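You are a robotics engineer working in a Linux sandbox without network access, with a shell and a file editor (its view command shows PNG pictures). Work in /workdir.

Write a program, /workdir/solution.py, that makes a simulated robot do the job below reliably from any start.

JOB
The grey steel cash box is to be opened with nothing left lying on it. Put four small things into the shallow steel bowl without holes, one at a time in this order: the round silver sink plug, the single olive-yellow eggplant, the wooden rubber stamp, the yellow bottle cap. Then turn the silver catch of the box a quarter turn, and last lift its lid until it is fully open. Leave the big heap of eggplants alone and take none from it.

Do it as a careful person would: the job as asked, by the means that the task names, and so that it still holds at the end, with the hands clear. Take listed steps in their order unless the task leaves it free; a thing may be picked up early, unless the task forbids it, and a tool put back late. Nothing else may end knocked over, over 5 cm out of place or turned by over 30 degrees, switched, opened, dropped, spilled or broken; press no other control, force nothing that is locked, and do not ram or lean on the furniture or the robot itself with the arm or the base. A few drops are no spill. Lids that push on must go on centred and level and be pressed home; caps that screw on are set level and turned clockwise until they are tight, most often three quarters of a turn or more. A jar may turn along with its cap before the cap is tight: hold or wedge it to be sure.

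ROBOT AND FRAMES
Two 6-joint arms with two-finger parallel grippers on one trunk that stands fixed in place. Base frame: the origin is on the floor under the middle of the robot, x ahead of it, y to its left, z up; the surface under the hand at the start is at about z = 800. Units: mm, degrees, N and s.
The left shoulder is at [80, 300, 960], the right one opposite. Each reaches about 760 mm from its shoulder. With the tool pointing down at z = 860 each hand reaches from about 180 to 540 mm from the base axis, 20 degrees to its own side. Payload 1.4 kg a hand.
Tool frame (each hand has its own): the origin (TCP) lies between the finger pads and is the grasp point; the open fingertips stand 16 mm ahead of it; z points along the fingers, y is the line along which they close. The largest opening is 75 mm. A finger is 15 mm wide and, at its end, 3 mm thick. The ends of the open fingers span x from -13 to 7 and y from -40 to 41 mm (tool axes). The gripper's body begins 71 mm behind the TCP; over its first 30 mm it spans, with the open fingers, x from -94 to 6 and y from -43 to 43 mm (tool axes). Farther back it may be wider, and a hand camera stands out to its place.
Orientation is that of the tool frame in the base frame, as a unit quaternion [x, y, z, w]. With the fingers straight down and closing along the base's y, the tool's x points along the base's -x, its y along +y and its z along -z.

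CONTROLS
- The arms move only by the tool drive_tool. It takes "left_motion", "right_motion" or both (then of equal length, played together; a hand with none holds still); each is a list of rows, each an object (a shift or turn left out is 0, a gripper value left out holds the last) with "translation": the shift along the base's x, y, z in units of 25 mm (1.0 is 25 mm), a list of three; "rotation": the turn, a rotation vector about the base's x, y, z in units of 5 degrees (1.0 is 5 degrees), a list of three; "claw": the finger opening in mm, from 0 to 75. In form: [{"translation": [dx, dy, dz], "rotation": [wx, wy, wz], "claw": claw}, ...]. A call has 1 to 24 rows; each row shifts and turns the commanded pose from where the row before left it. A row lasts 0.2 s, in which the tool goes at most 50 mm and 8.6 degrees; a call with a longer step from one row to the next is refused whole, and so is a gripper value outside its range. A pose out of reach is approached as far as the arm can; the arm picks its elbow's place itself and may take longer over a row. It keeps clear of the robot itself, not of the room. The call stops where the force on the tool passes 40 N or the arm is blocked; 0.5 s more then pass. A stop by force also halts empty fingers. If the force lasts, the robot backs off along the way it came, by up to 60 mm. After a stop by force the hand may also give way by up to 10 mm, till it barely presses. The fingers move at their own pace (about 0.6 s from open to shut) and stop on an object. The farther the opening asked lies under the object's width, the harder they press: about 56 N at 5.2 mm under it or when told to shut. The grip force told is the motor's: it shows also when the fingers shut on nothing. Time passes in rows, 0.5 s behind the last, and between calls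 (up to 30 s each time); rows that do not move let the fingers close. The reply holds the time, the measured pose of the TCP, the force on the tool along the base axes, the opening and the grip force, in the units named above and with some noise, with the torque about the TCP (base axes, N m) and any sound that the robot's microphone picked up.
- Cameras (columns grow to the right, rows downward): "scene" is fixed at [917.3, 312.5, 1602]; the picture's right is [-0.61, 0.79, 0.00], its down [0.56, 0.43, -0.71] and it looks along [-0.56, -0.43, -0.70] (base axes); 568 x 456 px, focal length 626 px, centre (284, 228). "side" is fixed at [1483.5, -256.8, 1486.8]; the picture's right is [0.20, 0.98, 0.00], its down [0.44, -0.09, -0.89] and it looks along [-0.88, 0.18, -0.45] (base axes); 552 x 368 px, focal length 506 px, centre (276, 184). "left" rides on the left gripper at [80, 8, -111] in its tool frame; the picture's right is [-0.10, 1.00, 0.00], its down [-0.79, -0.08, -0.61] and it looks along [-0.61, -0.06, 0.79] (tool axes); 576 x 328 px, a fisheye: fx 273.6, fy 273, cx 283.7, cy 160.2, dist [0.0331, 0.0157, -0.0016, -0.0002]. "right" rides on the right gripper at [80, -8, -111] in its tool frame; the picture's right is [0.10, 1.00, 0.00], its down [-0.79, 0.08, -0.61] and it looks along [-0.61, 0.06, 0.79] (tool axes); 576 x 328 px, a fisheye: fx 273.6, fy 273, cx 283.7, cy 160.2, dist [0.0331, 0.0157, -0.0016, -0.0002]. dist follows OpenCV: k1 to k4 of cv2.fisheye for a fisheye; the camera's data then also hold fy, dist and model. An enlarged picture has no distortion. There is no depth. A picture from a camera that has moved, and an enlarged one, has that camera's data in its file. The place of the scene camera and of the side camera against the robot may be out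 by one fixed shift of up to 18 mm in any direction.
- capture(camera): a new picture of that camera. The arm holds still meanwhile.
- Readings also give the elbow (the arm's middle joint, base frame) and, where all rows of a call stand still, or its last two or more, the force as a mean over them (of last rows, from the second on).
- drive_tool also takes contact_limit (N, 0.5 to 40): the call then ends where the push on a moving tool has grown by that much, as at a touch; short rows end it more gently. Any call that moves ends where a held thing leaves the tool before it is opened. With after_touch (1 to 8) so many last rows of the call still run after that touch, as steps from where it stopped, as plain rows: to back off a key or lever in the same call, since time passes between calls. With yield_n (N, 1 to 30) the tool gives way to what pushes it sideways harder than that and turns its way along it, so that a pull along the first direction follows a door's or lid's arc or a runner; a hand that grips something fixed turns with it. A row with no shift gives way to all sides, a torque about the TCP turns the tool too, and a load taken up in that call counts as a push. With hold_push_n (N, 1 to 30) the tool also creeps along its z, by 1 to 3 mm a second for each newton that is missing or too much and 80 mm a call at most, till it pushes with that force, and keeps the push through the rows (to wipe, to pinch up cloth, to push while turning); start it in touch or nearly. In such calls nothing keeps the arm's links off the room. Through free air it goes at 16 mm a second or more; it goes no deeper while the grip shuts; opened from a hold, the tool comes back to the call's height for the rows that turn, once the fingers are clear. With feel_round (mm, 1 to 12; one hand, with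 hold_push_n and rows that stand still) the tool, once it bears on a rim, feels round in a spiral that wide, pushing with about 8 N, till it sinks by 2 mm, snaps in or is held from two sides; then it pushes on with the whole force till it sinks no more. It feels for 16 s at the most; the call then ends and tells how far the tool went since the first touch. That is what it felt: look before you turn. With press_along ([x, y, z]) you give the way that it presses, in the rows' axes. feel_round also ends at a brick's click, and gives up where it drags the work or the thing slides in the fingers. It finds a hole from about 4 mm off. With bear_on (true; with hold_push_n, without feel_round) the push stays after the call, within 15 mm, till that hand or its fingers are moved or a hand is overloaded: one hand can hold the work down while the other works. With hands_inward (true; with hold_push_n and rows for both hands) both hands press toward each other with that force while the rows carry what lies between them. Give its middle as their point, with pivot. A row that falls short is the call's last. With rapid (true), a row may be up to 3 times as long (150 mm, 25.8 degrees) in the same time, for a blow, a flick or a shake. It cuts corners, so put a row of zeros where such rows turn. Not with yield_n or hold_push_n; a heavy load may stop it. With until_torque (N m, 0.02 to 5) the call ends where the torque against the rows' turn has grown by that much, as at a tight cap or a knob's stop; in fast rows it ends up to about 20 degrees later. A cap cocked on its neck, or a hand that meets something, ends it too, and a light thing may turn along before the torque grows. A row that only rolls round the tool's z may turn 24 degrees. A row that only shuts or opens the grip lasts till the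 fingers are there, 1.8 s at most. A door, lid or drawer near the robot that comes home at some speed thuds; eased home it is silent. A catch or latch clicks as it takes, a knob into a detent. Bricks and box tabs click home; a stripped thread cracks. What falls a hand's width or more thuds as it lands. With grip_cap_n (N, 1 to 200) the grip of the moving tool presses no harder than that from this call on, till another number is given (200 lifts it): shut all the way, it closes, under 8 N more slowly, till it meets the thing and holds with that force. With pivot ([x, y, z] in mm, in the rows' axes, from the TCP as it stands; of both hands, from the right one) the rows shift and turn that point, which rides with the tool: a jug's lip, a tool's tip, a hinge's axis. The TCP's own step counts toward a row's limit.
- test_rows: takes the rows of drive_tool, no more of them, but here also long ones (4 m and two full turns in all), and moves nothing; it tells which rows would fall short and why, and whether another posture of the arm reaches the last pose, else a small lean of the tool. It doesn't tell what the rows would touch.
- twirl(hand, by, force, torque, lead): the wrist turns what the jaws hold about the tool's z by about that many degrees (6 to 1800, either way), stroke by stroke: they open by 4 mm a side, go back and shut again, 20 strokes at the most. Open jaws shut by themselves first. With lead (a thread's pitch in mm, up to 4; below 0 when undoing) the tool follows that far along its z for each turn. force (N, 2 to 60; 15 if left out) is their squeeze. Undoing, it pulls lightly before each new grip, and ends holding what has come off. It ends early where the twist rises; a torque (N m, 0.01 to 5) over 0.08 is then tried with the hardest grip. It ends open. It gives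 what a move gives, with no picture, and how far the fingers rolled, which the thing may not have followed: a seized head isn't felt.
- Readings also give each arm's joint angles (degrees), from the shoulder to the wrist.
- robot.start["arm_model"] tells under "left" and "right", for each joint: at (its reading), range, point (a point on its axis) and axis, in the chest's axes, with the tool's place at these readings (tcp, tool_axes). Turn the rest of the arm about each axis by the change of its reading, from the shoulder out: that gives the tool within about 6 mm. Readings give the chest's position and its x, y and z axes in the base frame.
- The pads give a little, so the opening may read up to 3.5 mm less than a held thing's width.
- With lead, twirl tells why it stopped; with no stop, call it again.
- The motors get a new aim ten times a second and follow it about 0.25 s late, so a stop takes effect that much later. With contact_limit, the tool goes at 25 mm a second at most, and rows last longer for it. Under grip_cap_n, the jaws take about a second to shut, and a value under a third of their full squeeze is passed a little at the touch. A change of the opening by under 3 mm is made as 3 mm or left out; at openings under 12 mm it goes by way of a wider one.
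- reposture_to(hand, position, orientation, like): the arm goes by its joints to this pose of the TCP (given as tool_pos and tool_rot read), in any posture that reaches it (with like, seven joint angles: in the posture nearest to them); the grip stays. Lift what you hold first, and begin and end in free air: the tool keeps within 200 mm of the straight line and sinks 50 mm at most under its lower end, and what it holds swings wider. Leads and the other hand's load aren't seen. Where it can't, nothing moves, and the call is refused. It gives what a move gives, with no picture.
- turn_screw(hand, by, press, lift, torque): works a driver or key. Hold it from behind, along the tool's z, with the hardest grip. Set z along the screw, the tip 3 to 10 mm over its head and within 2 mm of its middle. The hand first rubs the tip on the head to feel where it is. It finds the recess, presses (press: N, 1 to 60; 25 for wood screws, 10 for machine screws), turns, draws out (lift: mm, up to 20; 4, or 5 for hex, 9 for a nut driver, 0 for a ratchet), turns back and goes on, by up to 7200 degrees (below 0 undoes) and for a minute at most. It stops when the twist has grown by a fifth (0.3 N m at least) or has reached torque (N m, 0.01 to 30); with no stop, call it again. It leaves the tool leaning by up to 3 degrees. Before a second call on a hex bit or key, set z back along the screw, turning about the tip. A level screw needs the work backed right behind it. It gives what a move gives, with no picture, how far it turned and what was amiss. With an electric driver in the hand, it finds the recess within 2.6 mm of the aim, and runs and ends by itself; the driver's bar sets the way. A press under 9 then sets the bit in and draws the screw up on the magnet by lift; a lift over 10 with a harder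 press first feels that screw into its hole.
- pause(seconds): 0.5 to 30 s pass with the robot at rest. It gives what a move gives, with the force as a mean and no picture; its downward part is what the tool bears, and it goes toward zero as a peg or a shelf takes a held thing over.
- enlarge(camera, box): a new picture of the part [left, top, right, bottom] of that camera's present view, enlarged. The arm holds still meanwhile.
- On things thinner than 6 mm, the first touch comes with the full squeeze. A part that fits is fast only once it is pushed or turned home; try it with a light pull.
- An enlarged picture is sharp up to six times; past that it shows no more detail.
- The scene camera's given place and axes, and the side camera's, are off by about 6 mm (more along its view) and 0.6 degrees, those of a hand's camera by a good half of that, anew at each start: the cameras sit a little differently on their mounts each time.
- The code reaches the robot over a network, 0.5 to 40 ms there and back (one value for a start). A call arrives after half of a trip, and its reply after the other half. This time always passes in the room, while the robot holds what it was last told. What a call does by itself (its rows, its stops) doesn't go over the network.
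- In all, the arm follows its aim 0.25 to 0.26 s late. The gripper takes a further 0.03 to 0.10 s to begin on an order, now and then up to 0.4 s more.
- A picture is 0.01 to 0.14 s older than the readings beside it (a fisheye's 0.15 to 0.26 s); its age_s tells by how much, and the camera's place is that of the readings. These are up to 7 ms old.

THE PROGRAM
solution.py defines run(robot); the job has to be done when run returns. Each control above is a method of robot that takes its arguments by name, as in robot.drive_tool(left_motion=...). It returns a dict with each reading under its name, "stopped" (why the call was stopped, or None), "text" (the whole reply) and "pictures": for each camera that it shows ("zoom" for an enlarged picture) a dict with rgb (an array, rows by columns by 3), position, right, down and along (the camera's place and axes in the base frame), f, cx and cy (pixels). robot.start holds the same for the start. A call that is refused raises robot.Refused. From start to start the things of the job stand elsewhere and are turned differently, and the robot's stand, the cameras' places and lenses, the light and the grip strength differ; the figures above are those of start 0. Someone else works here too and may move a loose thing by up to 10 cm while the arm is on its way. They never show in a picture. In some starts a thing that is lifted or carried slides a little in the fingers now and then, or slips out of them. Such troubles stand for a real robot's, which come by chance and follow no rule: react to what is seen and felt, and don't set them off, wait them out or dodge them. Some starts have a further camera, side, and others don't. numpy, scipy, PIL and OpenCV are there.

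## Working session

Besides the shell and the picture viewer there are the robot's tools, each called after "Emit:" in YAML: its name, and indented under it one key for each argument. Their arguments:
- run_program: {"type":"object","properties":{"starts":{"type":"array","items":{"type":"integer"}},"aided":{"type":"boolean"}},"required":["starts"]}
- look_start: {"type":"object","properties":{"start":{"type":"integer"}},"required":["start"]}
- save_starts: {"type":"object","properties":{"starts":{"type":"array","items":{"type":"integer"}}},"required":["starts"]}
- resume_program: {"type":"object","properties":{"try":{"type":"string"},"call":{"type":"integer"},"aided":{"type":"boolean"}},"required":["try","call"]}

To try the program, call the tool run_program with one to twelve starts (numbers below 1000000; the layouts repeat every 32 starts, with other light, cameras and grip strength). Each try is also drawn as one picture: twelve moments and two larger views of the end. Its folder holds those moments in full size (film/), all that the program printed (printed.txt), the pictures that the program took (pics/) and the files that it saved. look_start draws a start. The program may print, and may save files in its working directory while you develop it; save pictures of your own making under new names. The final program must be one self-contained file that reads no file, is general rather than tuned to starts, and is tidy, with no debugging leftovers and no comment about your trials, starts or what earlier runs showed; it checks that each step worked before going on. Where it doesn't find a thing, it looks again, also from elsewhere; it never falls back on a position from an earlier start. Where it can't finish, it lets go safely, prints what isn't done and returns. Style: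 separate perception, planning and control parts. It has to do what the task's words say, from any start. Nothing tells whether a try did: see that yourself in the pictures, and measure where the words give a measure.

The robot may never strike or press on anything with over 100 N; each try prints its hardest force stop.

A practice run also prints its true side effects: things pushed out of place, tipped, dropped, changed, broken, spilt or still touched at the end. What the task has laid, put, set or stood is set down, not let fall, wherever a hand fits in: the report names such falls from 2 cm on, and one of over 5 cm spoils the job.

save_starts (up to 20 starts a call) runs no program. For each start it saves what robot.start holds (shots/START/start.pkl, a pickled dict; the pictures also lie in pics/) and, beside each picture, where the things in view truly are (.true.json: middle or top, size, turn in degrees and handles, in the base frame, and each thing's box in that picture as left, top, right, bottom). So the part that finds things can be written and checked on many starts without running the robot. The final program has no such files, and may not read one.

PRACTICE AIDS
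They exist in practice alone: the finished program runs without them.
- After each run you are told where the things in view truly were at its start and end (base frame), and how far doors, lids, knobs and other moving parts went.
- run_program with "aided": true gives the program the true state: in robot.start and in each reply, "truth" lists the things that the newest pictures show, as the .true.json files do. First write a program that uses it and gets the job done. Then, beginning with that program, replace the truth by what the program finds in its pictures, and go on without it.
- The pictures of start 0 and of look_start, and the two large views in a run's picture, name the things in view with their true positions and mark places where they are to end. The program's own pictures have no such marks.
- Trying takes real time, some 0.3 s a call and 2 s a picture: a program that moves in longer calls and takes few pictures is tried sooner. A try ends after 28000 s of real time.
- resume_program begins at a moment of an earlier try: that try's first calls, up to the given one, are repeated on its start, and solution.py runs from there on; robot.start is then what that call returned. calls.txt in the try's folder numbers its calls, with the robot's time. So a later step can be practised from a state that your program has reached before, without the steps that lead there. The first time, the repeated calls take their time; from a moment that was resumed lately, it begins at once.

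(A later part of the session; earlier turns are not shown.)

View /workdir/v/a.png

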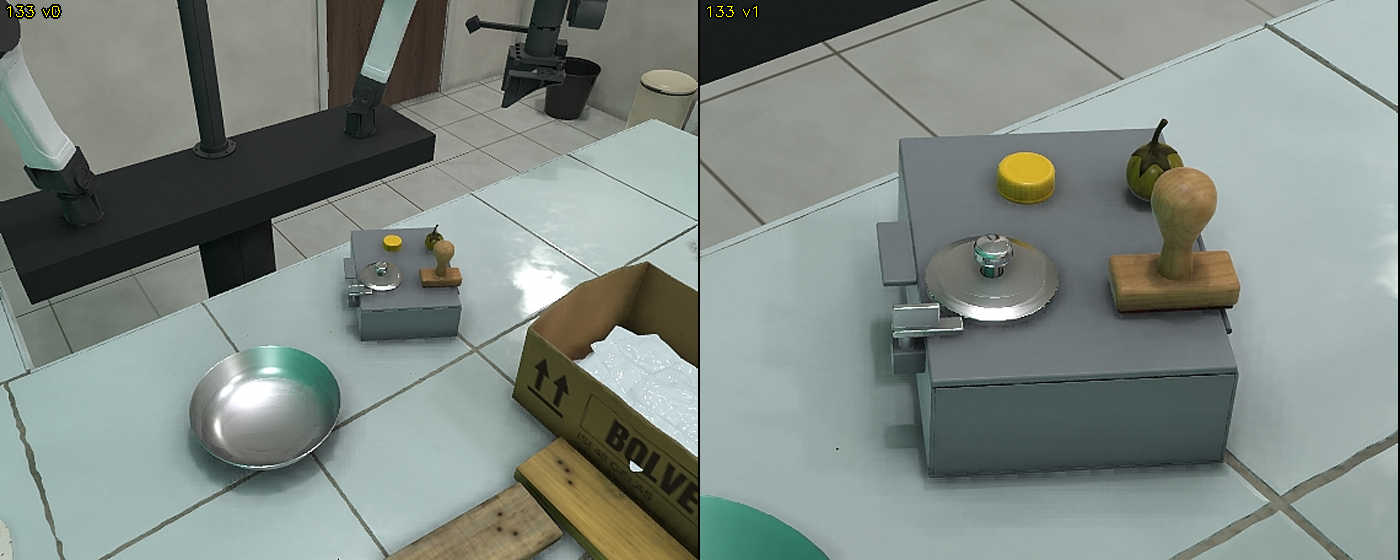

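```bash
cd /workdir; wc -l dev/parts/*; cat dev/build.sh; cat dev/parts/10_geometry.py dev/parts/20_models.py
```

```text
  116 dev/parts/10_geometry.py
  279 dev/parts/20_models.py
  295 dev/parts/30_vision.py
  191 dev/parts/35_finding.py
  286 dev/parts/40_planning.py
  149 dev/parts/50_control.py
  371 dev/parts/60_job.py
 1687 total
#!/bin/bash
# usage: build.sh [extra files...]
cd /workdir; cat dev/parts/[1-6]*.py "$@" > solution.py; python -c "import ast;ast.parse(open('solution.py').read())" && wc -l solution.py
"""Clears the cash box into the bowl, turns its catch and opens its lid.

Perception fits the outlines of known shapes to the pictures: a fixed camera tells where things
are, and each hand's camera, by the box that it sees, where that hand truly is. Planning picks
poses and ways that keep clear of the scene. Control drives the soft arms through them, and
surveys the table before each step, so that what was moved or has slipped is found again.
"""

import collections
import contextlib
import copy
import functools
import itertools
from dataclasses import dataclass, field

import cv2
import numpy as np
from scipy.spatial import ConvexHull
from scipy.spatial.transform import Rotation

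# ======================================================================================
# Geometry. Lengths are in mm and angles in degrees; a pose is a 4 x 4 matrix.
# ======================================================================================

UP = np.array([0.0, 0.0, 1.0])


def unit(v):
    v = np.asarray(v, float)
    return v / np.maximum(np.linalg.norm(v, axis=-1, keepdims=True), 1e-9)


def heading(yaw):
    return np.array([np.cos(np.radians(yaw)), np.sin(np.radians(yaw)), 0.0])


def bearing(v):
    return np.degrees(np.arctan2(v[1], v[0]))


def wrap(angle, period=360.0):
    return (angle + period / 2) % period - period / 2


def turn(rotvec):
    return Rotation.from_rotvec(rotvec, degrees=True).as_matrix()


def turn_between(start, end):
    """The rotation vector, in the base axes, that takes one pose's axes to the other's."""
    return Rotation.from_matrix(end[:3, :3] @ start[:3, :3].T).as_rotvec(degrees=True)


def pose(position=(0, 0, 0), axes=np.eye(3)):
    result = np.eye(4)
    result[:3, :3], result[:3, 3] = axes, position
    return result


def standing(position, yaw=0.0):
    return pose(position, turn(yaw * UP))


def inverse(frame):
    return pose(-frame[:3, 3] @ frame[:3, :3], frame[:3, :3].T)


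def carry(frame, points):
    return np.asarray(points, float) @ frame[:3, :3].T + frame[:3, 3]


def shifted(frame, shift):
    return pose(frame[:3, 3] + shift, frame[:3, :3])


def turned_about(frame, point, rotvec):
    axes = turn(rotvec)
    return pose(point - axes @ point, axes) @ frame


def blend(start, end, share):
    return pose(start[:3, 3] + share * (end[:3, 3] - start[:3, 3]),
                turn(share * turn_between(start, end)) @ start[:3, :3])


def tool_axes(yaw, lean, roll=0.0):
    """Fingers down, then leaned toward the heading `yaw`, then rolled about themselves."""
    return Rotation.from_euler("ZYZ", [yaw, 180 - lean, roll], degrees=True).as_matrix()


def spaced(start, end, step):
    """Points about `step` apart on a line, its two ends left out."""
    start, end = np.asarray(start, float), np.asarray(end, float)
    count = max(1, int(round(np.linalg.norm(end - start) / step)))
    return start + (np.arange(count)[:, None] + 0.5) / count * (end - start)


def ring(radius, height, count):
    angles = np.arange(count) * 2 * np.pi / count
    return np.stack([radius * np.cos(angles), radius * np.sin(angles), np.full(count, float(height))], 1)


def cuboid(low, high):
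    return np.array(list(itertools.product(*zip(low, high))), float)


def placed(frame, parts):
    return [carry(frame, part) for part in parts]


def read_tool(reply, side):
    return pose(reply[side + "_tool_pos"], Rotation.from_quat(reply[side + "_tool_rot"]).as_matrix())


class Trouble(Exception):
    """A step did not go as planned."""


# ======================================================================================
# Models of the things, each in a frame at the middle of its foot.
# ======================================================================================

TABLE_Z = 800.0

# The cash box: x points from the hinge to the front, where the tab and the catch are.
BOX_HALF = np.array([75.0, 100.0])
BOX_HEIGHT = 67.0
LID_THICKNESS = 4.0
TAB_END, TAB_HALF = 93.0, 25.0
HINGE = np.array([-77.0, 0.0, 63.0])
LID_OPEN = 100.0
CATCH_PIVOT = np.array([84.0, 63.0, 69.0])
WING_LOW, WING_HIGH = np.array([-15.0, -1.8, 3.0]), np.array([7.0, 1.8, 16.0])
TONGUE_LOW, TONGUE_HIGH = np.array([-29.0, -5.0, 0.0]), np.array([7.0, 5.0, 3.0])
CATCH_OPEN = 90.0

BOX_PARTS = [cuboid(np.r_[-BOX_HALF, 0], np.r_[BOX_HALF, HINGE[2]])]
LID_PARTS = [cuboid(np.r_[-BOX_HALF, HINGE[2]], np.r_[BOX_HALF, BOX_HEIGHT]),
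             cuboid((BOX_HALF[0] - 2, -TAB_HALF, HINGE[2]), (TAB_END, TAB_HALF, BOX_HEIGHT))]
CATCH_PARTS = [cuboid(WING_LOW, WING_HIGH), cuboid(TONGUE_LOW, TONGUE_HIGH)]

# The bowl: the height of its inner side over the distance from its middle.
BOWL_PROFILE = np.array([[0, 3.7], [58, 3.7], [65, 5], [71, 8], [78, 14.5], [97.5, 43]], float)
BOWL_RADIUS, BOWL_HEIGHT = BOWL_PROFILE[-1]


def revolved(*profile):
    return np.vstack([ring(radius, height, 20) for radius, height in profile])


def ball(radius, height):
    angles = np.radians(np.arange(-75, 76, 25))
    return revolved(*zip(radius * np.cos(angles), height + radius * np.sin(angles)))


def block(half, bottom, top, bevel):
    low, high = np.r_[np.negative(half), bottom], np.r_[half, top]
    return np.vstack([cuboid(low + inset, high - inset) for inset in bevel * (1 - np.eye(3))])


@dataclass
class Hold:
    """Where a thing is held: the height on its axis, its width there, and how far past the TCP."""
    height: float
    width: float
    depth: float


@dataclass
class Shape:
    """A small thing: convex parts, colour, least score to count as seen, grip force (N), holds."""
    parts: list
    colour: tuple
    sure: float
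    force: float
    hold: Hold
    lying_hold: Hold = None
    lying_turns: tuple = ()
    stalks: tuple = ()

    def __post_init__(self):
        solids = [*self.parts, *self.stalks]
        self.points = np.vstack(solids)
        self.hulls = [np.unique(ConvexHull(solid).equations.round(2), axis=0) for solid in solids]

    def distance(self, points):
        return np.min([(points @ planes[:, :3].T + planes[:, 3]).max(1) for planes in self.hulls], 0)

    def hold_for(self, frame):
        return self.hold if frame[2, 2] > 0.7 else self.lying_hold

    def rests(self):
        """The poses in which it may rest over the origin."""
        if not self.lying_turns:
            return [np.eye(4)]
        poses = [standing((0, 0, 0), yaw) for yaw in range(0, 180, 15)]
        for axes in turn(self.lying_turns):
            points = self.points @ axes.T
            lying = pose(-np.r_[points[:, :2].mean(0), points[:, 2].min()], axes)
            poses += [standing((0, 0, 0), yaw) @ lying for yaw in range(0, 360, 15)]
        return poses


# A colour is the range of log(red / green), of log(green / blue) and of the log of the
# brightness, all taken against the table's colour.
ANY_COLOUR = ((-9, 9), (-9, 9), (-9, 9))
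BOX_COLOUR = ((-0.05, 0.08), (-0.1, 0.03), (-0.65, -0.2))
SHAPES = {
    "plug": Shape(
        parts=[revolved((20, 0), (34, 5), (34, 6), (27, 8.5), (7, 10)), revolved((5.5, 10), (5.5, 18)),
               revolved((8, 17), (9.5, 19), (9.5, 24), (6, 27))],
        colour=((-0.9, 0.15), (-0.15, 0.25), (-1.3, 1)), sure=0.55, force=20.0, hold=Hold(22.0, 19.0, 7.0)),
    "eggplant": Shape(
        parts=[ball(15.5, 16.5)], stalks=(revolved((2, 33), (2, 56)),),
        colour=((-0.18, 0.38), (0.3, 1.2), (-1.9, -0.25)), sure=0.36, force=6.0, hold=Hold(16.5, 31.0, 4.0)),
    "stamp": Shape(
        parts=[block((31, 14.5), 2, 19, 2), revolved((9, 19), (7, 34)), revolved((7, 34), (14, 55)), ball(15.5, 62)],
        colour=((0.08, 0.45), (0.2, 0.52), (-1.3, 0.05)), sure=0.42, force=18.0, hold=Hold(62.0, 31.0, 1.0),
        lying_hold=Hold(36.0, 19.0, 6.0), lying_turns=((90, 0, 0), (0, 110, 0))),
    "cap": Shape(
        parts=[revolved((15.5, 0), (15.5, 12.5), (14.5, 13.5))],
        colour=((0.05, 0.4), (0.5, 1.6), (-0.6, 0.5)), sure=0.3, force=7.0, hold=Hold(7.5, 31.0, 11.0)),
}
ORDER = list(SHAPES)


@dataclass
class Scene:
    """What is known of the room, in the base frame."""
    box: np.ndarray = None
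    bowl: np.ndarray = None
    things: dict = field(default_factory=dict)
    catch_angle: float = 0.0
    lid_angle: float = 0.0

    def lid(self, angle=None):
        """The box's frame, swung with the lid about the hinge."""
        angle = self.lid_angle if angle is None else angle
        return self.box @ turned_about(np.eye(4), HINGE, [0, -angle, 0])

    def catch(self, angle=None):
        return self.box @ standing(CATCH_PIVOT, self.catch_angle if angle is None else angle)

    def from_bowl(self, points):
        return np.linalg.norm(np.asarray(points)[..., :2] - self.bowl[:2], axis=-1)

    def in_bowl(self, points):
        return self.from_bowl(points) < BOWL_RADIUS

    def floor(self, points):
        """The height of what lies under each point."""
        on_box = (np.abs(carry(inverse(self.box), points)[..., :2]) < BOX_HALF).all(-1)
        return TABLE_Z + np.where(on_box, BOX_HEIGHT, np.interp(self.from_bowl(points), *BOWL_PROFILE.T, right=0))

    def bowl_holds(self, name):
        return name in self.things and self.in_bowl(carry(self.things[name], SHAPES[name].points.mean(0)))

    def move_bowl(self, place):
        """Gives the bowl a new place, and shifts what is in it along."""
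        place = np.r_[place[:2], TABLE_Z]
        for name in list(filter(self.bowl_holds, self.things)):
            self.things[name] = shifted(self.things[name], place - self.bowl)
        self.bowl = place


# The hand, in the tool frame. A finger's y is counted outward from its pad.
FINGER_PARTS = [
    np.array([(7, 0, 15.5), (7, 3, 15.5), (-13, 0, 14), (-13, 3, 14),
              (7, 0, -12), (7, 7.3, -12), (-30, 0, -12), (-30, 3, -12)], float),
    np.array([(7, 0, -12), (7, 7.3, -12), (-30, 0, -12), (-30, 3, -12),
              (7, 0, -71), (7, 26, -55), (7, 26, -71), (-68, 0, -71), (-68, 12, -71)], float),
]
CAMERA_PLACE = np.array([80.0, -8.0, -111.0])
KNUCKLES = np.vstack([spaced((7, -60, -57), (7, 60, -57), 10), spaced((7, -55, -100), (7, 55, -100), 10)])
FINGERTIP = 15.5
WIDEST = 75.0


def finger_parts(opening):
    return [(part + [0, opening / 2, 0]) * [1, side, 1] for side in (-1, 1) for part in FINGER_PARTS]


def hand_points(opening):
    """Points all over the fingers, the gripper's body and its camera."""
    points = []
    for part in finger_parts(opening):
        points += [part] + [spaced(a, b, 14) for a, b in itertools.combinations(part, 2)]
    points.append(np.array(list(itertools.product(np.linspace(-94, 6, 6), np.linspace(-43, 43, 5), (-71, -101)))))
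    points += [ring(32, z, 8) + [-44, 0, 0] for z in (-125, -150, -175)]
    points += [CAMERA_PLACE + cuboid((-14, -14, -18), (20, 14, 8)), spaced(CAMERA_PLACE, (-15, 0, -150), 20)]
    return np.unique((np.vstack(points) / 1.5).round() * 1.5, axis=0)


# ======================================================================================
# Kinematics: the arm as it reads, and the correction to where its hand truly is.
# ======================================================================================

class Chain:
    """Forward and inverse kinematics of one arm."""

    ELBOW, LEAST_BEND = 2, 34.0     # With a straighter elbow the soft arm swings to and fro.

    def __init__(self, model, chest):
        self.joints = [i for i, (low, high) in enumerate(model["range"]) if high > low]
        self.home = np.array(model["at"])[self.joints]
        self.range = np.array(model["range"])[self.joints]
        self.range[self.ELBOW, 0] = self.LEAST_BEND
        self.points = np.array(model["point"])[self.joints] + chest
        self.axes = unit(np.array(model["axis"])[self.joints])
        axes = Rotation.from_matrix(np.array(model["tool_axes"]).T).as_matrix()
        self.tool = pose(np.array(model["tcp"]) + chest, axes)

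    def links(self, q):
        """The tool's pose, and a point on each joint's axis and its direction."""
        frame, points, axes = np.eye(4), [], []
        for point, axis, swing in zip(self.points, self.axes, turn(self.axes * (q - self.home)[:, None])):
            points.append(carry(frame, point))
            axes.append(frame[:3, :3] @ axis)
            frame = frame @ pose(point - swing @ point, swing)
        return frame @ self.tool, np.array(points), np.array(axes)

    def forward(self, q):
        return self.links(q)[0]

    def jacobian(self, q):
        """The tool's pose, and its shift (mm) and turn (degrees) for one degree of each joint."""
        tool, points, axes = self.links(q)
        return tool, np.vstack([np.radians(np.cross(axes, tool[:3, 3] - points)).T, axes.T])

    def solve(self, goal, seed):
        """Joint angles for a pose, whatever the joints' ranges; None if it is out of reach."""
        q, weight = np.array(seed, float), np.array([1, 1, 1, 3, 3, 3.0])
        for _ in range(25):
            tool, jacobian = self.jacobian(q)
            error = np.r_[goal[:3, 3] - tool[:3, 3], turn_between(tool, goal)] * weight
            if np.abs(error).max() < 0.05:
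                return q
            jacobian = jacobian * weight[:, None]
            step = np.linalg.solve(jacobian.T @ jacobian + 0.01 * np.eye(6), jacobian.T @ error)
            q += step * min(1.0, 25 / np.abs(step).max())
        return None

    def margin(self, q):
        return min((q - self.range[:, 0]).min(), (self.range[:, 1] - q).min())


class Calibration:
    """Where the hand truly is for given joint readings.

    A Kalman filter learns an offset for each joint, a shift of the arm's foot and one of
    the tool from every sight of the box; what the last sight leaves over is kept as well.
    """

    PRIOR = np.array([1.5, 1.0, 1.0, 3.5, 3.5, 4.0, 18, 18, 5, 2, 2, 2])
    PLAY = np.array([0.8, 0.8, 0.8, 0.3, 0.3, 0.3])

    def __init__(self, chain):
        self.chain = chain
        self.forget()

    def forget(self):
        self.sights = 0
        self.state = np.zeros(12)
        self.covariance = np.diag(self.PRIOR ** 2)
        self.rest = np.zeros(6)

    def hand(self, q):
        tool = shifted(self.chain.forward(q + self.state[:6]) @ pose(self.state[9:]), self.state[6:9])
        return shifted(turned_about(tool, tool[:3, 3], self.rest[3:]), self.rest[:3])

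    def solve(self, goal, seed):
        goal = shifted(turned_about(goal, goal[:3, 3], -self.rest[3:]), -self.rest[:3] - self.state[6:9])
        q = self.chain.solve(goal @ pose(-self.state[9:]), seed + self.state[:6])
        return None if q is None else q - self.state[:6]

    def slopes(self, q):
        tool, jacobian = self.chain.jacobian(q + self.state[:6])
        return np.hstack([jacobian, np.eye(6)[:, :3], np.vstack([tool[:3, :3], np.zeros((3, 3))])])

    def doubt(self, q):
        """The covariance of the hand's pose (shift, then turn about the TCP)."""
        slopes = self.slopes(q)
        return slopes @ self.covariance @ slopes.T + np.diag(self.PLAY ** 2)

    def learn(self, q, seen, information):
        """Takes in a sight of the hand's pose, given with the inverse of its covariance."""
        self.rest = np.zeros(6)
        hand, slopes = self.hand(q), self.slopes(q)
        error = np.r_[seen[:3, 3] - hand[:3, 3], turn_between(hand, seen)]
        weight = np.linalg.solve(np.eye(6) + information @ self.doubt(q), information)
        gain = self.covariance @ slopes.T @ weight
        self.state += gain @ error
        self.covariance -= gain @ slopes @ self.covariance
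        self.rest = self.PLAY ** 2 * (weight @ error)
        self.sights += 1
```

```bash
cd /workdir; cat dev/parts/30_vision.py dev/parts/35_finding.py
```

```text
# ======================================================================================
# Perception, part 1: pictures, and fitting outlines to their edges.
# ======================================================================================

class View:
    """A picture, its camera's pose (x right, y down, z along) and a mask of what may be used."""

    def __init__(self, picture):
        self.rgb = picture["rgb"]
        self.smooth = cv2.GaussianBlur(self.rgb.astype(np.float32), (0, 0), 0.7)
        axes = np.array([picture["right"], picture["down"], picture["along"]]).T
        self.camera = pose(picture["position"], Rotation.from_matrix(axes).as_matrix())
        self.focal = np.array([picture["f"], picture.get("fy", picture["f"])])
        self.centre = np.array([picture["cx"], picture["cy"]])
        self.dist = picture.get("dist")
        self.size = np.array(self.rgb.shape[1::-1])
        self.free = np.ones(self.rgb.shape[:2], bool)
        self.white = np.percentile(self.smooth[::4, ::4], 80, axis=(0, 1))

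    @property
    def eye(self):
        return self.camera[:3, 3]

    def pixels(self, local):
        if self.dist is None:
            return self.centre + self.focal * local[..., :2] / np.maximum(local[..., 2:], 1.0)
        radius = np.linalg.norm(local[..., :2], axis=-1, keepdims=True) + 1e-9
        angle = np.arctan2(radius, local[..., 2:])
        return self.centre + self.focal * local[..., :2] / radius * angle * self.bulge(np.minimum(angle, 1.6))

    def bulge(self, angle):
        return np.polyval(np.r_[self.dist[::-1], 1], angle ** 2)

    def project(self, points, camera=None):
        return self.pixels(carry(inverse(self.camera if camera is None else camera), points))

    def rays(self, pixels):
        plane = (np.asarray(pixels, float) - self.centre) / self.focal
        depth = np.ones_like(plane[..., :1])
        if self.dist is not None:
            radius = angle = np.linalg.norm(plane, axis=-1, keepdims=True) + 1e-9
            for _ in range(8):
                angle = radius / self.bulge(angle)
            plane, depth = plane / radius * np.sin(angle), np.cos(angle)
        return unit(np.concatenate([plane, depth], -1) @ self.camera[:3, :3].T)

    def at_height(self, pixels, z):
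        rays = self.rays(pixels)
        return self.eye + rays * (z - self.eye[2]) / np.minimum(rays[..., 2:], -1e-3)

    def scale(self, point):
        """Pixels for each mm at a point."""
        return self.focal[0] / np.linalg.norm(point - self.eye)

    def shows(self, pixels):
        inside = ((pixels > 3) & (pixels < self.size - 4)).all(-1)
        index = np.clip(pixels, 0, self.size - 1).astype(int)
        return inside & self.free[index[..., 1], index[..., 0]]

    def silhouette(self, parts, grow=0):
        mask = np.zeros(self.free.shape, np.uint8)
        for part in parts:
            if self.dist is not None and len(part) < 12:
                part = ((part[:, None] + part[None]) / 2).reshape(-1, 3)
            hull = cv2.convexHull((np.clip(self.project(part), -4000, 4000) * 16).astype(np.int32))
            cv2.fillConvexPoly(mask, hull, 1, shift=4)
        if grow:
            mask = cv2.dilate(mask, cv2.getStructuringElement(cv2.MORPH_ELLIPSE, (2 * grow + 1,) * 2))
        return mask > 0

    def without(self, parts, grow=2):
        """The same view, with what these convex parts hide left out."""
        view = copy.copy(self)
        view.free = self.free & ~self.silhouette(parts, grow)
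        return view

    def levelled(self, centre, half, step):
        """The view as if the camera looked straight down, `half` pixels of `step` mm round a point."""
        marks = np.arange(-half, half + 1) * step
        pixels = self.project(centre + np.dstack([*np.meshgrid(marks, -marks), np.zeros((len(marks),) * 2)]))
        x, y, height = (self.eye - centre) / step
        view = View({"rgb": sample(self.smooth, pixels), "position": self.eye, "right": (1, 0, 0),
                     "down": (0, -1, 0), "along": -UP, "f": height, "cx": half + x, "cy": half - y})
        view.free, view.white = self.shows(pixels), self.white
        return view

    def likeness(self, colour):
        """For each pixel, from 0 to 1, how well it has a colour."""
        red, green, blue = np.moveaxis(np.log((self.smooth + 8) / (self.white + 8)), 2, 0)
        tints, (low, high) = np.dstack([red - green, green - blue, (red + green) / 2]), np.array(colour).T
        beyond = np.maximum(low - tints, tints - high).clip(0) / [0.04, 0.06, 0.12]
        return np.exp(-0.5 * (beyond ** 2).sum(2)).astype(np.float32)


def sample(image, pixels):
    """The image at an array (rows by columns by 2) of pixel positions."""
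    pixels = pixels.astype(np.float32)
    return cv2.remap(image, pixels[..., 0], pixels[..., 1], cv2.INTER_LINEAR, borderMode=cv2.BORDER_REPLICATE)


@dataclass
class Outline:
    """Points on edges, with each edge's direction and the way to its brighter side (or zeros)."""
    points: np.ndarray
    along: np.ndarray
    bright: np.ndarray

    @staticmethod
    def of_lines(lines, step):
        """From lines given as (start, end, way to the brighter side)."""
        starts, ends, bright = np.array(lines, float).transpose(1, 0, 2)
        counts = np.maximum(np.round(np.linalg.norm(ends - starts, axis=1) / step), 1).astype(int)
        line = np.repeat(np.arange(len(counts)), counts)
        shares = np.concatenate([(np.arange(count) + 0.5) / count for count in counts])
        return Outline(starts[line] + shares[:, None] * (ends - starts)[line], unit(ends - starts)[line], bright[line])

    def moved(self, frame):
        return Outline(carry(frame, self.points), self.along @ frame[:3, :3].T, self.bright @ frame[:3, :3].T)

    def seen(self, view, camera=None):
        """Pixel positions, edge normals in the picture and the sign of the step along these."""
        pixels = view.project(self.points, camera)
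        along = unit(view.project(self.points + self.along, camera) - pixels)
        normals = np.stack([along[:, 1], -along[:, 0]], 1)
        signs = np.sign(((view.project(self.points + self.bright, camera) - pixels) * normals).sum(1))
        return pixels, normals, signs


def find_edges(view, pixels, normals, signs, reach):
    """The best edge within `reach` of each pixel along its normal, and a trust from 0 to 1."""
    steps = np.arange(-reach - 1, reach + 1.01, 0.5)
    lines = pixels[:, None] + steps[None, :, None] * normals[:, None]
    sideways = (normals[:, ::-1] * [-1.5, 1.5])[:, None]
    profile = sum(sample(view.smooth, lines + k * sideways) for k in (-1, 0, 1)) / 3
    change, steps = profile[:, 2:] - profile[:, :-2], steps[1:-1]
    slope = np.where(change.mean(-1) * signs[:, None] < 0, 0, np.sqrt((change ** 2).mean(-1)))
    peaks = (slope[:, 1:-1] >= slope[:, :-2]) & (slope[:, 1:-1] > slope[:, 2:])
    merit = np.where(peaks, np.sqrt(slope[:, 1:-1]) * np.exp(-0.5 * (steps[1:-1] / reach) ** 2), 0)
    best, rows = merit.argmax(1) + 1, np.arange(len(pixels))
    before, top, after = (slope[rows, best + k] for k in (-1, 0, 1))
    offset = steps[best] + 0.5 * np.clip(0.5 * (before - after) / np.minimum(before - 2 * top + after, -1e-6), -0.5, 0.5)
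    return pixels + offset[:, None] * normals, np.where(merit.max(1) > 0, np.clip((top - 1) / 4, 0, 1), 0)


@dataclass
class Fit:
    """Fitted parameters, how many outline points met an edge, of how many, and what they tell."""
    values: np.ndarray
    hits: float = 0.0
    count: int = 0
    information: np.ndarray = None

    @property
    def share(self):
        return self.hits / max(self.count, 1)


def fit_outline(view, outline_from, camera_at, start, doubt, reaches=(10, 5, 3, 2), slack=0.7):
    """Fits parameters, with a prior about zero, till an outline lies on the picture's edges.

    `camera_at(values)` is the camera's pose in the outline's frame, `outline_from(eye)` the
    outline as seen from there.
    """
    values, prior = np.array(start, float), np.linalg.inv(doubt)
    for reach in reaches:
        camera = camera_at(values)
        outline = outline_from(camera[:3, 3])
        pixels, normals, signs = outline.seen(view, camera)
        used = view.shows(pixels)
        if used.sum() < 8:
            return Fit(values)
        points, normals = outline.points[used], normals[used]
        edges, trust = find_edges(view, pixels[used], normals, signs[used], reach)

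        def gaps(trial):
            return ((view.project(points, camera_at(trial)) - edges) * normals).sum(1)

        gap = gaps(values)
        slopes = np.stack([(gaps(values + step) - gap) / 0.01 for step in 0.01 * np.eye(len(values))], 1)
        for narrowing in range(1, 5):
            weight = trust / (1 + (gap / max(slack, reach / 2 / narrowing)) ** 2) ** 2
            information = slopes.T @ (slopes * weight[:, None])
            step = -np.linalg.solve(information + prior, slopes.T @ (weight * gap) + prior @ values)
            values, gap = values + step, gap + slopes @ step
    return Fit(values, (trust * np.exp(-0.5 * (gap / slack) ** 2)).sum(), len(gap), information)


def edge_field(view, blur):
    """The direction toward the brighter side, at full length on any clear edge."""
    light = cv2.GaussianBlur(np.log(view.smooth.mean(2) + 20), (0, 0), blur)
    slope = np.dstack([cv2.Sobel(light, -1, 1, 0), cv2.Sobel(light, -1, 0, 1)]) * blur / 8
    slope = slope / (np.linalg.norm(slope, axis=2, keepdims=True) + 0.03) * view.free[..., None]
    slope[[0, -1]] = slope[:, [0, -1]] = 0
    return slope.astype(np.float32)


def edge_support(field_, pixels, normals, signs):
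    """For each row of pixel positions, how well the picture's edges bear it out."""
    slope = sample(field_, pixels)
    across = (slope * normals).sum(-1)
    along = np.abs(slope[..., 0] * normals[..., 1] - slope[..., 1] * normals[..., 0])
    return np.maximum(np.where(signs == 0, np.abs(across), across * signs) - 0.7 * along, 0).sum(-1)


def best_apart(scores, places, apart, count):
    """Indices of the highest scores whose places differ by more than `apart`."""
    scores, chosen = np.array(scores, float), []
    while len(chosen) < count and np.isfinite(scores.max()):
        chosen.append(scores.argmax())
        scores[(np.abs(places - places[chosen[-1]]) <= apart).all(1)] = -np.inf
    return chosen


def contour(parts, eye, step=4.0):
    """The outer edge of some convex parts, as seen from `eye`."""
    sight = np.vstack(parts).mean(0) - eye
    across = np.linalg.svd(sight[None])[2][1:].T

    def flat(points):
        return (points - eye) @ across * (sight @ sight) / ((points - eye) @ sight)[:, None]

    hulls = [ConvexHull(flat(part)) for part in parts]
    outline = Outline.of_lines([(part[a], part[b], np.zeros(3)) for part, hull in zip(parts, hulls)
                                for a, b in hull.simplices], step)
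    outer = np.min([(flat(outline.points) @ hull.equations[:, :2].T + hull.equations[:, 2]).max(1)
                    for hull in hulls], 0) > -0.2
    return Outline(outline.points[outer], outline.along[outer], outline.bright[outer])


def finger_outline():
    lines = []
    for side in (-1, 1):
        mirror = np.array([1, side, 1])
        for a, b, bright in (((7, 40.6, 12), (7, 44.3, -9), (0, 1, 0)), ((7, 46.5, -16), (7, 58.1, -44), (0, 1, 0)),
                             ((-16, 38.4, 7.8), (-39.3, 38.4, -28.1), (0, -1, 0))):
            lines.append((a * mirror, b * mirror, bright * mirror))
        lines += [((7, 38.5, 14.7) * mirror, (7, 39.1, 14.7) * mirror, UP)] * 3
    return Outline.of_lines(lines, 4)


def box_outline(eye, step=6.0):
    """The edges of the shut box that show from `eye`, in the box's frame."""
    corners = np.array([(1, -1, 0), (1, 1, 0), (-1, 1, 0), (-1, -1, 0)]) * np.r_[BOX_HALF, 0]
    top, front, lines = BOX_HEIGHT * UP, BOX_HALF[0], []
    outward = [heading(90 * side) for side in range(4)]
    facing = [unit(eye - (corners[i] + corners[(i + 1) % 4] + top) / 2) @ outward[i] for i in range(4)]
    for i in range(4):
        a, b = corners[i], corners[(i + 1) % 4]
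        pieces = [(a, b)] if i else [(a, (front, -TAB_HALF - 2, 0)), ((front, TAB_HALF + 2, 0), b)]
        if not 0 < facing[i] < 0.1:
            lines += [(p + top, q + top, -np.sign(facing[i]) * outward[i]) for p, q in pieces]
        if facing[i] > 0:
            lines.append((a, b, -UP))
        if (facing[i] > 0) != (facing[i - 1] > 0):
            lines.append((a, a + top, outward[i - 1] if facing[i] > 0 else outward[i]))
    tab = [(front, -TAB_HALF, 0), (TAB_END, -TAB_HALF, 0), (TAB_END, TAB_HALF, 0), (front, TAB_HALF, 0)] + top
    lines += [(a, b, np.zeros(3)) for a, b in zip(tab, tab[1:])]
    return Outline.of_lines(lines, step)


def nudged(frame, values):
    """A pose shifted by the first three values and turned about itself by the last three."""
    return pose(frame[:3, 3] + values[:3], turn(values[3:]) @ frame[:3, :3])


def find_mount(view, given):
    """The hand camera's pose in the tool frame, from the wide open fingers in its picture."""
    outline, doubt = finger_outline(), np.diag(np.array([3, 3, 3, 0.3, 0.3, 0.3]) ** 2)
    fits = [fit_outline(view, lambda eye: outline, lambda values: nudged(given, values),
                        np.r_[given[:3, :3] @ [x, y, 0], 0, 0, 0], doubt)
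            for x in (0, -5, 5) for y in (0, -5, 5)]
    best = max(fits, key=lambda fit: fit.hits)
    return nudged(given, best.values), best.share


def sight_box(view, hand, mount, box, doubt):
    """Fits the true pose of the hand to its camera's picture of the shut box."""
    def camera_at(values):
        return inverse(box) @ nudged(hand, values) @ mount

    camera, starts = hand @ mount, [np.zeros(6)]
    outline = box_outline(carry(inverse(box), camera[:3, 3])).moved(box)
    _, normals, signs = outline.seen(view, camera)
    span = np.clip(2.5 * np.sqrt(np.diag(doubt)[3:].max()) + 0.6 * np.sqrt(np.diag(doubt)[:3].max()), 2, 14)
    pans = np.arange(-span, span + 0.1, 0.7)
    swings = np.array(list(itertools.product(pans, pans, np.linspace(-0.6, 0.6, 7) * span)))
    pixels = view.pixels(np.einsum("pi,kij->kpj", carry(inverse(camera), outline.points), turn(swings)))
    support = edge_support(edge_field(view, 2.0), pixels, normals, signs)
    for i in best_apart(support, swings, 2.4, 5):
        rotvec = camera[:3, :3] @ swings[i]
        starts.append(np.r_[turned_about(hand, camera[:3, 3], rotvec)[:3, 3] - hand[:3, 3], rotvec])
    fits = [fit_outline(view, box_outline, camera_at, start, 4 * doubt) for start in starts]
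    return max(fits, key=lambda fit: fit.hits - 0.3 * fit.values @ np.linalg.solve(doubt, fit.values))


# ======================================================================================
# Perception, part 2: finding the box, the bowl and the small things in a picture.
# ======================================================================================

@dataclass
class Finding:
    """A pose, and from 0 to 1 how well the picture bears it out."""
    frame: np.ndarray = None
    score: float = 0.0


def best_of(findings):
    return max(findings, key=lambda finding: finding.score, default=Finding())


def edge_tensor(image, faint):
    """For each pixel (cos 2a, sin 2a) of its edge's normal, at full length on a clear edge."""
    across, down = (np.atleast_3d(cv2.Sobel(image, -1, *order)) / 8 for order in ((1, 0), (0, 1)))
    tensor = np.dstack([(across ** 2 - down ** 2).mean(2), 2 * (across * down).mean(2)])
    return tensor / (cv2.dilate(np.linalg.norm(tensor, axis=2), np.ones((3, 3)))[..., None] + faint ** 2)


def sweep(view, parts, poses, colour, centre, reach, step, count):
    """Slides a shape's silhouette, in each of some poses, over the level round `centre`.

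    Gives the poses, at places apart, where the picture best shows its edges and its colour.
    """
    shapes = [placed(shifted(frame, centre), parts) for frame in poses]
    points = np.vstack([np.vstack(shape) for shape in shapes])
    shadow = view.eye + (points - view.eye) * (centre[2] - view.eye[2]) / np.minimum(points[:, 2:] - view.eye[2], -20)
    rim, inner = int(min(np.abs(shadow - centre).max(), 250) / step) + 4, int(reach / step)
    level = view.levelled(centre, inner + rim, step)
    edges = edge_tensor(np.log(level.smooth + 20), 0.014) * level.free[..., None]
    likeness = np.where(level.free, level.likeness(colour), 0.3).astype(np.float32)
    scores, window = [], np.s_[inner:inner + 2 * rim + 1]
    for shape in shapes:
        mask = level.silhouette(shape)[window, window].astype(np.float32)
        kernel = edge_tensor(cv2.GaussianBlur(mask, (0, 0), 0.8), 0.1)
        scores.append(cv2.matchTemplate(edges, kernel, cv2.TM_CCORR) / np.linalg.norm(kernel, axis=2).sum()
                      * cv2.matchTemplate(likeness, mask, cv2.TM_CCORR) / mask.sum())
    scores, marks = np.reshape(scores, (len(poses), -1)), np.arange(-inner, inner + 1) * step
    shifts = np.stack(np.meshgrid(marks, -marks, 0), -1).reshape(-1, 3)
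    return [shifted(poses[scores[:, i].argmax()], centre + shifts[i])
            for i in best_apart(scores.max(0), shifts, 5 * step, count)]


def fit_pose(view, outline_from, frame, doubt, first):
    """Fits a pose to edges at most `first` mm away; `doubt` is in mm for its shift, degrees for its turn."""
    scale = view.scale(frame[:3, 3])
    fit = fit_outline(view, outline_from, lambda values: inverse(nudged(frame, values)) @ view.camera,
                      np.zeros(6), np.diag(np.square(doubt) + 1e-6),
                      np.round(np.geomspace(max(first * scale, 2.5), 2, 4)), np.clip(0.55 * scale, 0.9, 1.6))
    frame = nudged(frame, fit.values)
    whole = len(outline_from(carry(inverse(frame), view.eye)).points)
    return Finding(frame, fit.hits / max(fit.count, 0.6 * whole))


def fit_near(view, outline_from, frame, doubt, first):
    """The best fit from starting places all over the doubt."""
    shifts = itertools.product(*[(0, -1.2 * spread, 1.2 * spread) if spread > first / 2 else (0,) for spread in doubt[:3]])
    return best_of(fit_pose(view, outline_from, shifted(frame, shift), doubt, first) for shift in shifts)


def fit_box(view, frame, doubt=(8, 8, 0, 0, 0, 4)):
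    return fit_pose(view, box_outline, frame, doubt, 9)


def find_box(view, centre, reach, catch_angle):
    """The shut box as the camera has it, which may be a little off the table and off level."""
    def fitted(frame):
        return fit_box(view, frame, (10, 10, 10, 0.6, 0.6, 5))

    def front_shown(frame):
        parts = [LID_PARTS[1], *placed(standing(CATCH_PIVOT, catch_angle), CATCH_PARTS)]
        return fit_pose(view, lambda eye: contour(parts, eye, 2.0), frame, (0.7, 0.7, 0.7, 0, 0, 0), 2).score

    lid, poses = cuboid(np.r_[-BOX_HALF, 0], np.r_[BOX_HALF, 0]), [standing((0, 0, 0), yaw) for yaw in range(0, 180, 3)]
    frames = sweep(view, [lid], poses, BOX_COLOUR, np.r_[centre[:2], TABLE_Z + BOX_HEIGHT], reach, 3.0, 8)
    found = best_of(fitted(shifted(frame, -BOX_HEIGHT * UP)) for frame in frames)
    ways = [fitted(found.frame @ standing((0, 0, 0), back)) for back in (0, 180)]
    return max(ways, key=lambda way: way.score + front_shown(way.frame))


def fit_open_box(view, scene):
    """The box by its body alone."""
    view = view.without(placed(scene.lid(), LID_PARTS), 4)
    return fit_near(view, lambda eye: contour(BOX_PARTS, eye), scene.box, (6, 6, 0, 0, 0, 3), 6)


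def fit_bowl(view, place, doubt=(5, 5, 1, 0, 0, 0)):
    rim = ring(BOWL_RADIUS, BOWL_HEIGHT, 120)
    outline = Outline(rim, np.cross(UP, unit(rim * [1, 1, 0])), np.zeros_like(rim))
    return fit_near(view, lambda eye: outline, pose(place), doubt, 6)


def find_bowl(view, centre, reach):
    frames = sweep(view, [ring(BOWL_RADIUS, 0, 60)], [np.eye(4)], ANY_COLOUR,
                   np.r_[centre[:2], TABLE_Z + BOWL_HEIGHT], reach, 3.0, 6)
    return best_of(fit_bowl(view, frame[:3, 3] - BOWL_HEIGHT * UP) for frame in frames)


def fit_thing(view, shape, frame, doubt=(4, 4, 0)):
    """Fits a small thing near a pose to the picture's edges; the score also counts its colour."""
    found = fit_near(view, lambda eye: contour(shape.parts, eye), frame, (*doubt, 0, 0, 8 * bool(shape.lying_turns)), 3.5)
    inside = view.silhouette(placed(found.frame, shape.parts)) & view.free
    return Finding(found.frame, found.score * view.likeness(shape.colour)[inside].sum() / max(inside.sum(), 1))


def find_thing(view, shape, scene, centre, reach):
    """A small thing on the box, in the bowl or on the table."""
    rests, findings = shape.rests(), []
    beside_box = view.without(placed(scene.box, BOX_PARTS + LID_PARTS))
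    for part, z in ((view, TABLE_Z + BOX_HEIGHT), (beside_box, TABLE_Z)):
        for rough in sweep(part, shape.parts, rests, shape.colour, np.r_[centre[:2], z], reach, 2.5, 5):
            spot = carry(rough, shape.points.mean(0))
            spot[2] = scene.floor(spot)
            if abs(spot[2] - z) < 25:
                findings += [fit_thing(part, shape, frame)
                             for frame in sweep(part, shape.parts, rests, shape.colour, spot, 18, 1.5, 2)]
    return best_of(findings)


def least_shift(point, eye, seen):
    """The shift, level rather than up or down, that brings a point onto the line of sight to where it is seen."""
    sight, shift = unit(seen - eye), seen - point
    weighted = sight * [1, 1, 2.5]
    return shift - sight * (shift @ weighted) / (sight @ weighted)


def find_angle(view, box, parts, pivot, axis, angles):
    """The angle of some parts, given about their pivot, that turn about an axis of the box; and its score."""
    view = copy.copy(view)
    view.camera = inverse(box) @ view.camera
    size = np.abs(np.vstack(parts)).max()
    found = best_of(fit_pose(view, lambda eye: contour(parts, eye, size / 25), pose(pivot, turn(angle * axis)),
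                             np.r_[0.7, 0.7, 0.7, 5 * np.abs(axis)], size / 20) for angle in angles)
    return turn_between(np.eye(4), found.frame) @ axis, found.score


def find_catch_angle(view, box):
    return find_angle(view, box, CATCH_PARTS, CATCH_PIVOT, UP, range(0, 91, 6))


def find_lid_angle(view, box):
    return find_angle(view, box, [part - HINGE for part in LID_PARTS], HINGE, np.array([0, -1.0, 0]), range(0, 101, 4))


class Cameras:
    """Takes pictures: with a fixed camera, placed by the box that it sees, or with a hand's."""

    def __init__(self, robot):
        self.robot = robot
        self.fixed = [name for name in ("scene", "side") if name in robot.start["pictures"]]
        self.name, self.correction = None, np.eye(4)
        self.mounts = {side: self.mount(side) for side in ("left", "right")}

    def mount(self, side):
        view = View(self.robot.start["pictures"][side])
        given = inverse(read_tool(self.robot.start, side)) @ view.camera
        found, share = find_mount(view, given)
        return found if share > 0.5 else given

    def choose(self, name):
        self.name, self.correction = name, np.eye(4)

    def level_by(self, box):
        """Corrects the fixed camera so that the box stands level on the table; gives its pose then."""
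        level = standing(np.r_[box[:2, 3], TABLE_Z], bearing(box[:3, 0]))
        self.correction = level @ inverse(box) @ self.correction
        return level

    def corrected(self, picture):
        view = View(picture)
        view.camera = self.correction @ view.camera
        return view

    def whole(self):
        return self.corrected(self.robot.capture(camera=self.name)["pictures"][self.name])

    def zoom(self, point, radius):
        whole = self.corrected(self.robot.start["pictures"][self.name])
        middle, half = np.clip(whole.project(point), 0, whole.size), radius * whole.scale(point)
        box = np.r_[np.maximum(middle - half, 0), np.minimum(middle + half, whole.size)]
        return self.corrected(self.robot.enlarge(camera=self.name, box=box.astype(int).tolist())["pictures"]["zoom"])

    def from_hand(self, side, hand, opening):
        view = View(self.robot.capture(camera=side)["pictures"][side])
        view.camera = hand @ self.mounts[side]
        return view.without(placed(hand, [*finger_parts(opening), KNUCKLES]), 4)
```

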